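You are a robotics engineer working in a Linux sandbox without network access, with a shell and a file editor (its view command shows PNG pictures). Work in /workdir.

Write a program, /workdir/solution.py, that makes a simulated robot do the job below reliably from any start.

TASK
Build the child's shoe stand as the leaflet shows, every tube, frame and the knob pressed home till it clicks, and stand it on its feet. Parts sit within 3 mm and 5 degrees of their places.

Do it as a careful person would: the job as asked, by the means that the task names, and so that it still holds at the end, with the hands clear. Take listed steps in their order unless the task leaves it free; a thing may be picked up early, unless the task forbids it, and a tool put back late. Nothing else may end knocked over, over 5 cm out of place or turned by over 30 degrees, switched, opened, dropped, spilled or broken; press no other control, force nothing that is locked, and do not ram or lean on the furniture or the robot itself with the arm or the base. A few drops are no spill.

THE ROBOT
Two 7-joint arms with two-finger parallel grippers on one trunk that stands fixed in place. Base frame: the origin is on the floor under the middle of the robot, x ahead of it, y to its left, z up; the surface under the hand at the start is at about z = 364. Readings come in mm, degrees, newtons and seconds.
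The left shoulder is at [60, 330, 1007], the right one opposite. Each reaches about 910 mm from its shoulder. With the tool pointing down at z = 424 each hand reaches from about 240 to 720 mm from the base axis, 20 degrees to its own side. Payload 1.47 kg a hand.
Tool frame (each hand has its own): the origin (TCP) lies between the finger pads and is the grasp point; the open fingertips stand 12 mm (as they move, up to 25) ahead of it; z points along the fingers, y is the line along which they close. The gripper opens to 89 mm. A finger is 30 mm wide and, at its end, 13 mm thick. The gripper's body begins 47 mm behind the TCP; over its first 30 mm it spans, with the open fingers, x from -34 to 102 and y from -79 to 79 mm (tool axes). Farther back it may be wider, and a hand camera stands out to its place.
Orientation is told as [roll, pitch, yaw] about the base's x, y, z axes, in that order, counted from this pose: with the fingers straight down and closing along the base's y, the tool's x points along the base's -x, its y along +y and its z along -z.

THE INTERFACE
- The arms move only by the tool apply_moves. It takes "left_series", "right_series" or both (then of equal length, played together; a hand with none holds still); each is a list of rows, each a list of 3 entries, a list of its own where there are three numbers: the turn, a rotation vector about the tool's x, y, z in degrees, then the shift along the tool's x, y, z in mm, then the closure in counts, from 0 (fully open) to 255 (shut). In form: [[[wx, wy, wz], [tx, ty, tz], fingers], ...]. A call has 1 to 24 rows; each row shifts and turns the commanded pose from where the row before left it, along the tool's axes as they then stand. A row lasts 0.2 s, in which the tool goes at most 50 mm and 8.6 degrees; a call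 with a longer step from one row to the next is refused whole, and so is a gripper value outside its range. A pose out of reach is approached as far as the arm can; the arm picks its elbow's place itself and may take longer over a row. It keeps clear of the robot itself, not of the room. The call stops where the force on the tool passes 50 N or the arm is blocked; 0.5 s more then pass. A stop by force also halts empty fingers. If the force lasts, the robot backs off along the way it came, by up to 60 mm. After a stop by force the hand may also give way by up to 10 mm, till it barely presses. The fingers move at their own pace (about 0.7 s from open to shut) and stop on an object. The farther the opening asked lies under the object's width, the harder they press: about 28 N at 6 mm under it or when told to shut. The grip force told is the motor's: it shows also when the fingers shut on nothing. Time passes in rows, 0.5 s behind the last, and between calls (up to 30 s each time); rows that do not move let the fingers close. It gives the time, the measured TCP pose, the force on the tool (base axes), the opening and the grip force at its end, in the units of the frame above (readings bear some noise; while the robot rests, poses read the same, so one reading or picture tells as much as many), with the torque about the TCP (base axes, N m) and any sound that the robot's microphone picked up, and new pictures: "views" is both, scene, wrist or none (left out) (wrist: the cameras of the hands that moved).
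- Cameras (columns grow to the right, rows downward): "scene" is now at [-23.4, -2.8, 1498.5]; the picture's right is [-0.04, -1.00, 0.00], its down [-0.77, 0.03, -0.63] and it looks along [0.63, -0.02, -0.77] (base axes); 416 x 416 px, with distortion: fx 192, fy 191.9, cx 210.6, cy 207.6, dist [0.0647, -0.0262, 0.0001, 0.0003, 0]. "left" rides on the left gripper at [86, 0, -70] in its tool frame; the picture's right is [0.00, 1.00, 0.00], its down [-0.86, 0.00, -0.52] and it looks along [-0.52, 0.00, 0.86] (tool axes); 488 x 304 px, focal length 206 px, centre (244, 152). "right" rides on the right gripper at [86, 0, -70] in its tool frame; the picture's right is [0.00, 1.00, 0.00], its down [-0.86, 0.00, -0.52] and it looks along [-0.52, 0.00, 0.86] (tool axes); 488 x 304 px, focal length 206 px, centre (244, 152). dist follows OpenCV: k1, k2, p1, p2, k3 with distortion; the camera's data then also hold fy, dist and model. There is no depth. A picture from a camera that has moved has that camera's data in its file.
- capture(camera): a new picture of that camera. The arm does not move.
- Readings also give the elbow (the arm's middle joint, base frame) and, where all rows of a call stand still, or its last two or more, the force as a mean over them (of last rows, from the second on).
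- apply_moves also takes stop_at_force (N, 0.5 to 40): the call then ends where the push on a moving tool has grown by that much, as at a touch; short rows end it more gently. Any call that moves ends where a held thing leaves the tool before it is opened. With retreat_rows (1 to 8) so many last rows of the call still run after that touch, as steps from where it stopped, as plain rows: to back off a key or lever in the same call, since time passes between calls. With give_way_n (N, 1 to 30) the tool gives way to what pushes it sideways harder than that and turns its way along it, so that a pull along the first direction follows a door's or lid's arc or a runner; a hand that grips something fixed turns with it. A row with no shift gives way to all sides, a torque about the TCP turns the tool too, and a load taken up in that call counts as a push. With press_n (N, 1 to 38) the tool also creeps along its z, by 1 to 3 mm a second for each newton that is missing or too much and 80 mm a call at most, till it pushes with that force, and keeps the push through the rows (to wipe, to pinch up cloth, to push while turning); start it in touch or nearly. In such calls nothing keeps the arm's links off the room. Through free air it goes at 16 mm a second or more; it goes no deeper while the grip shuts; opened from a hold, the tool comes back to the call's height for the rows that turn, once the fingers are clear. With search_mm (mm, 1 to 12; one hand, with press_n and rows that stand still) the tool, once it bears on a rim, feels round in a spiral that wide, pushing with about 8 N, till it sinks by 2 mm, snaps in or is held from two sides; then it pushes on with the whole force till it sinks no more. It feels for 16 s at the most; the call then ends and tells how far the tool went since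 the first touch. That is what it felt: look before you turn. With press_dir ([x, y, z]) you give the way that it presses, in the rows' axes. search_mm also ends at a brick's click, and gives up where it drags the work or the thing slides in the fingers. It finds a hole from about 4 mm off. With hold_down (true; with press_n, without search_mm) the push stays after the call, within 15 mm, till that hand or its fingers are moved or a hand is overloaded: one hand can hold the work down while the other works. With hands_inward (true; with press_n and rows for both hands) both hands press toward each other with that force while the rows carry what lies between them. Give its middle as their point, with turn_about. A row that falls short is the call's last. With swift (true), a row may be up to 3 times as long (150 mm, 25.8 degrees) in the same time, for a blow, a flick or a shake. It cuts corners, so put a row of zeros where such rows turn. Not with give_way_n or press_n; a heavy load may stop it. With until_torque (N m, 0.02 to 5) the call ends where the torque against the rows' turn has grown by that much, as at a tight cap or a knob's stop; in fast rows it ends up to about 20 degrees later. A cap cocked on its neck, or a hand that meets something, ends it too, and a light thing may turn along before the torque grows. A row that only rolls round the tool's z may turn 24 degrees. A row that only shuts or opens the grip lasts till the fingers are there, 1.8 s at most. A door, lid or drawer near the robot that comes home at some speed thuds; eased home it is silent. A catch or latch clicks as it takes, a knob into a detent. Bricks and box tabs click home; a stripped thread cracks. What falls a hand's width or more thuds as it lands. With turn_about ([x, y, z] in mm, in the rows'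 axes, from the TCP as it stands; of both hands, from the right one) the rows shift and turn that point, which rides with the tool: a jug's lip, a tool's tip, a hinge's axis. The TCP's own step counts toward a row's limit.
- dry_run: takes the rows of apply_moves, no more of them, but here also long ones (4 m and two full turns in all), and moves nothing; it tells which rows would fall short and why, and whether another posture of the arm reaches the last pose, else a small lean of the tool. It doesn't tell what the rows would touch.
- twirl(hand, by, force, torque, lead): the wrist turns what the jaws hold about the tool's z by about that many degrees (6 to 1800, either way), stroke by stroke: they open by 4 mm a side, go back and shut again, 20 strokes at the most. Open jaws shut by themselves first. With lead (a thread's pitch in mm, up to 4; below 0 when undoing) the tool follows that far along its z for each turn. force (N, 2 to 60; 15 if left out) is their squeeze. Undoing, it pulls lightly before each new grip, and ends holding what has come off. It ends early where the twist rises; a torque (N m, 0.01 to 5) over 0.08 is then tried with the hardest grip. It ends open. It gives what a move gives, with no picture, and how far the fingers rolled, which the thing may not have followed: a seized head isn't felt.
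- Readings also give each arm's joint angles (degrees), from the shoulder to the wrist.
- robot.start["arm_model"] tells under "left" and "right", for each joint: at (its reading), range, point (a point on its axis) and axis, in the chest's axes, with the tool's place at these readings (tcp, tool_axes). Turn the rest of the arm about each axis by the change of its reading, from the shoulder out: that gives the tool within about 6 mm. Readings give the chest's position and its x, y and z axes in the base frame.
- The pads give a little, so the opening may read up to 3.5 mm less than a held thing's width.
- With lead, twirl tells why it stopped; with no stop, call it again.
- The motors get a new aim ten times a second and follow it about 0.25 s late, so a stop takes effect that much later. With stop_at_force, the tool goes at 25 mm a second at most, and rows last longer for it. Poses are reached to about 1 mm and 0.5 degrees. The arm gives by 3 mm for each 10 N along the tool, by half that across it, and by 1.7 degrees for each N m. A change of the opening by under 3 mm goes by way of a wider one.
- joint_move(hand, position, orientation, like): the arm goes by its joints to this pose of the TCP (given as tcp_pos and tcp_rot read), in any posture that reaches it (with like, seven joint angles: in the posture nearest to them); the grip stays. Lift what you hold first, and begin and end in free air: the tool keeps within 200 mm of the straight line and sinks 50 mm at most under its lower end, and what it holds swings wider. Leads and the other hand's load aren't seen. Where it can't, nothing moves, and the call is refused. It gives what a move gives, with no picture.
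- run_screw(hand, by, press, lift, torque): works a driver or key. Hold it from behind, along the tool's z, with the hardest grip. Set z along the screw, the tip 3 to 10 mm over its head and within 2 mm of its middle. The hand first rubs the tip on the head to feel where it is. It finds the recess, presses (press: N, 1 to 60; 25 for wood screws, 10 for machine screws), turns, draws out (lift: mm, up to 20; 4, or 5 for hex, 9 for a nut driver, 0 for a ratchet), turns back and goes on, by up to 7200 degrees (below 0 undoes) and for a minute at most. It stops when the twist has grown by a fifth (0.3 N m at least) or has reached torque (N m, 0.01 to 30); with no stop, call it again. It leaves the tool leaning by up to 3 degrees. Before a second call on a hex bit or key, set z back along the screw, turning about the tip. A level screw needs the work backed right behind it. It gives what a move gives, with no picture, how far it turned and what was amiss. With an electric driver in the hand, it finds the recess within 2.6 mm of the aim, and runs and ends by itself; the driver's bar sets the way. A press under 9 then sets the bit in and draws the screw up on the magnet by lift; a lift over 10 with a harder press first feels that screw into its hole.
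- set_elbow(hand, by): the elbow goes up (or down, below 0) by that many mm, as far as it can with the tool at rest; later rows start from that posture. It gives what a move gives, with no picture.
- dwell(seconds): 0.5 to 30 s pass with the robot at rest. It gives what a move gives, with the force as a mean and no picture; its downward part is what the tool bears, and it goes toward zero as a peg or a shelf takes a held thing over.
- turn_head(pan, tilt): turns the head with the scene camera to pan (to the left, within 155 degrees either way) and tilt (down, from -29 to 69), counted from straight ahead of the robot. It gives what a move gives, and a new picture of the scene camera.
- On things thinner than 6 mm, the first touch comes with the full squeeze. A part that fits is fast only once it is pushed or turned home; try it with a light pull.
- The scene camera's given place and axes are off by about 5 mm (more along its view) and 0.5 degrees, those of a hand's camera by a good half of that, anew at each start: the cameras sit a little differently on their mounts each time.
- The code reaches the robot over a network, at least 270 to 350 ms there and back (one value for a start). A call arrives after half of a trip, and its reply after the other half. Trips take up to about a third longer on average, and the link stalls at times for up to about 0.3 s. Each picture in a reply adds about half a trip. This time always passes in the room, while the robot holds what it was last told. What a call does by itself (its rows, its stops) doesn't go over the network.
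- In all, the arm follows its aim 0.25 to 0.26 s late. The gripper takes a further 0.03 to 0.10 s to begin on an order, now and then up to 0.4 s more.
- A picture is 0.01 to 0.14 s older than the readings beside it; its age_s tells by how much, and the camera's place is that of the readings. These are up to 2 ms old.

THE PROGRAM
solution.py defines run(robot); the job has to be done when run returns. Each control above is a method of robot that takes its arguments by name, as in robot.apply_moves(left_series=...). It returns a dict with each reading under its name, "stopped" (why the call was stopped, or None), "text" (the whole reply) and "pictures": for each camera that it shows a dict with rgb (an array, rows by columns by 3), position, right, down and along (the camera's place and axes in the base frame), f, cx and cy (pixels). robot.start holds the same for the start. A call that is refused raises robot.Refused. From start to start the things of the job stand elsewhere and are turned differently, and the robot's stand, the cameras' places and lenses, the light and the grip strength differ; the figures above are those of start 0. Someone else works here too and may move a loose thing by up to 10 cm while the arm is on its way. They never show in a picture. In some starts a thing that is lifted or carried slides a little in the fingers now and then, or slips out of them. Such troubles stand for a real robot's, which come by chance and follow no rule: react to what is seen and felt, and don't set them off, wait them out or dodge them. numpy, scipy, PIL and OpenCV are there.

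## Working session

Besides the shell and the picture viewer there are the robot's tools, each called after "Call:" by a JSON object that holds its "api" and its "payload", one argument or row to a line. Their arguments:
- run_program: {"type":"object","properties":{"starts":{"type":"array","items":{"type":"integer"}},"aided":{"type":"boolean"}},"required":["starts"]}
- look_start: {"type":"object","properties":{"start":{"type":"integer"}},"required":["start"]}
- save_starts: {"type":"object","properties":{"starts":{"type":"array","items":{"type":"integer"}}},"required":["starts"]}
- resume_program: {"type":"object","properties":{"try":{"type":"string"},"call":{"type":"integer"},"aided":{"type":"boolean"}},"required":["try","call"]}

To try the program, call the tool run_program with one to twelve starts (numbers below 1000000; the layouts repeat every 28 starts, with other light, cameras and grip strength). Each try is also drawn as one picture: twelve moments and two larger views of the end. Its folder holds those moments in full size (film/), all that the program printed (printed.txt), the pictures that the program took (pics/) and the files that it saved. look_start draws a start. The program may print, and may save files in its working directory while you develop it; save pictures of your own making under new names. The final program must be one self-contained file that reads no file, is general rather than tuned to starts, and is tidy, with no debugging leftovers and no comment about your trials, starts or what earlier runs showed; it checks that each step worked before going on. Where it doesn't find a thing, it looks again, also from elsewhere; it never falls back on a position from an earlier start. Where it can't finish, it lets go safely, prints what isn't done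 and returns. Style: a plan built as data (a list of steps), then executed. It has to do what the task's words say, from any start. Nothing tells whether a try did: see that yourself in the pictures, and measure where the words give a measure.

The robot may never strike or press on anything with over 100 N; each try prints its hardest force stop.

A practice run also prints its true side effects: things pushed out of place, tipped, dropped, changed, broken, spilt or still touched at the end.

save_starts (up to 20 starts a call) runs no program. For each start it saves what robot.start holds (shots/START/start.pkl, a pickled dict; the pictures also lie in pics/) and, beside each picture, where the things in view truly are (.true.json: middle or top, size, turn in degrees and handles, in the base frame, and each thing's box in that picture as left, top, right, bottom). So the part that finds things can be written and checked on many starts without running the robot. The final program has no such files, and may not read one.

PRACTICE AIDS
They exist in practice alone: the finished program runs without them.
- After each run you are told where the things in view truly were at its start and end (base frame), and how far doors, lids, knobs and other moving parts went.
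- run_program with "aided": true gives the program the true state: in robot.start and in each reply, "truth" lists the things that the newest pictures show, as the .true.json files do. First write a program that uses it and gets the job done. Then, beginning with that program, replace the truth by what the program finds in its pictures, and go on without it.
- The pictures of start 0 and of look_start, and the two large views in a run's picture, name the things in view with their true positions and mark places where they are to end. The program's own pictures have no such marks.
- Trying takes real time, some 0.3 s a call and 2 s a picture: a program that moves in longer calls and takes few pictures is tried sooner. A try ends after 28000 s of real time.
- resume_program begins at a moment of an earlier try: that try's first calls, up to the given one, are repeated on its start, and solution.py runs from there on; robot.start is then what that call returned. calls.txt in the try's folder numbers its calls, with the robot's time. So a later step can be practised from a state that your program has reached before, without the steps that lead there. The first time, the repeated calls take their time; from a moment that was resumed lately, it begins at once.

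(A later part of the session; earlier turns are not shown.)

View /tmp/d.png

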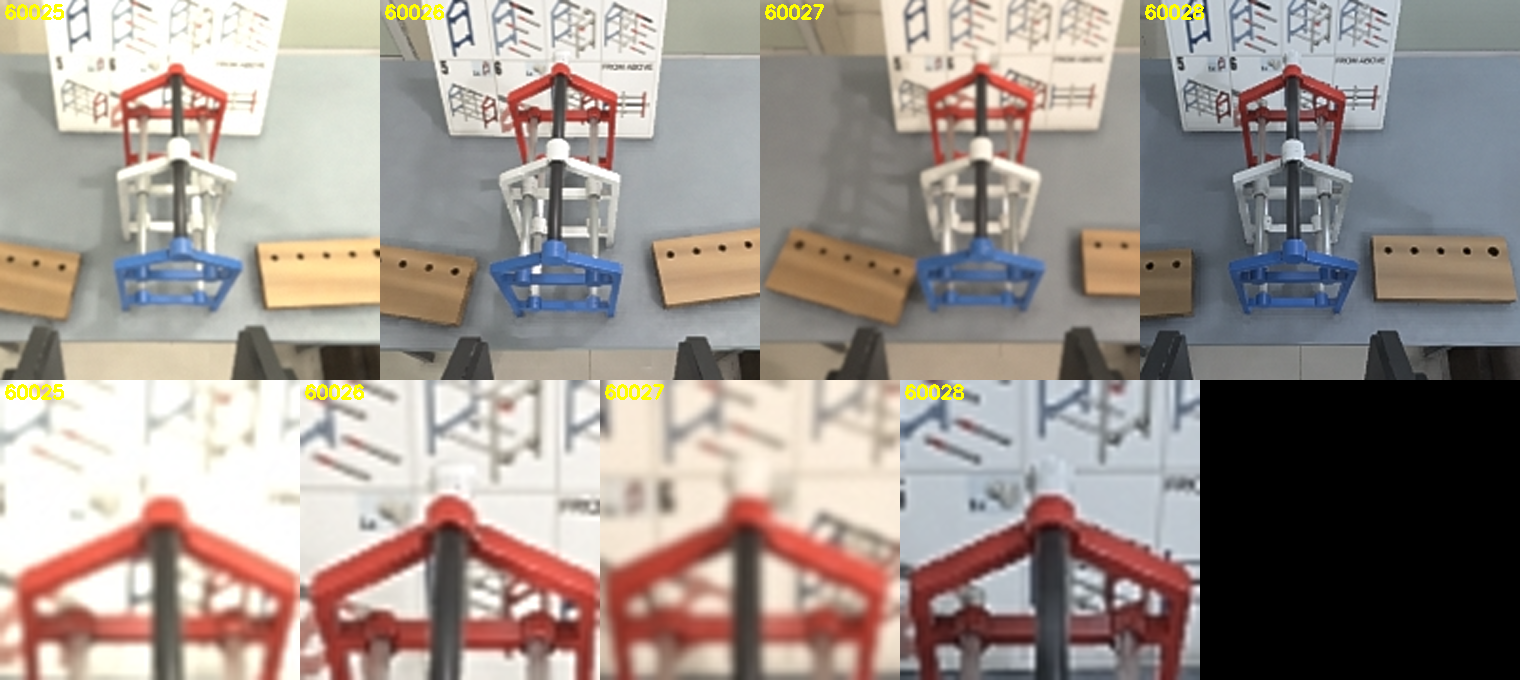

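View /tmp/c.png

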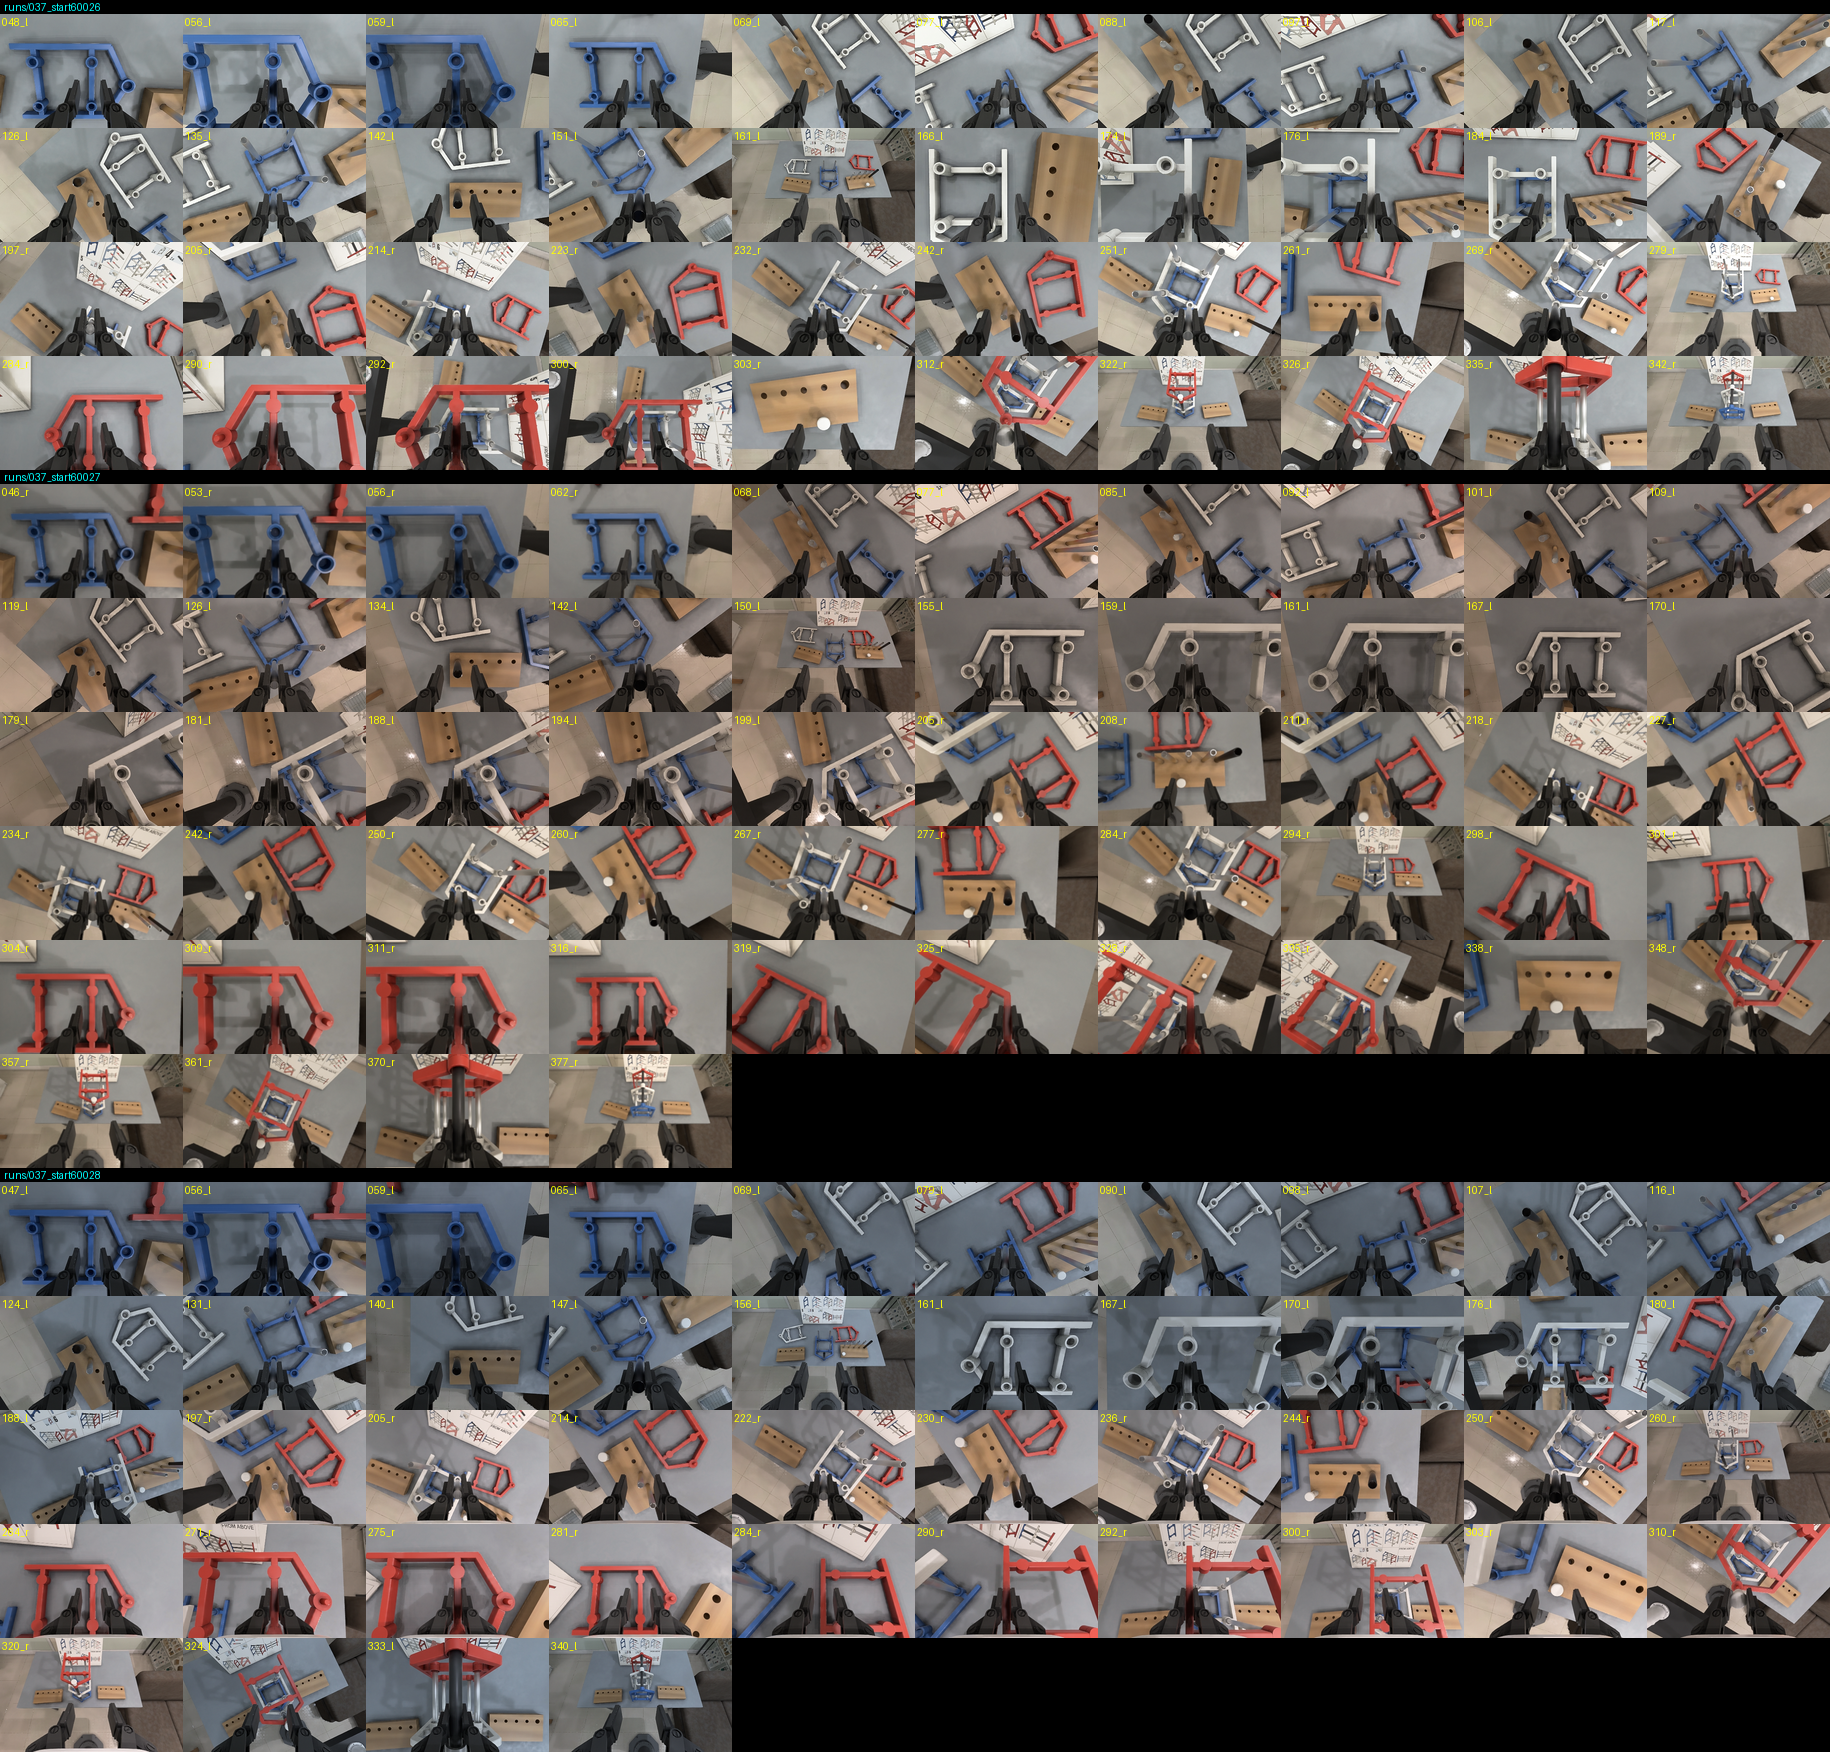

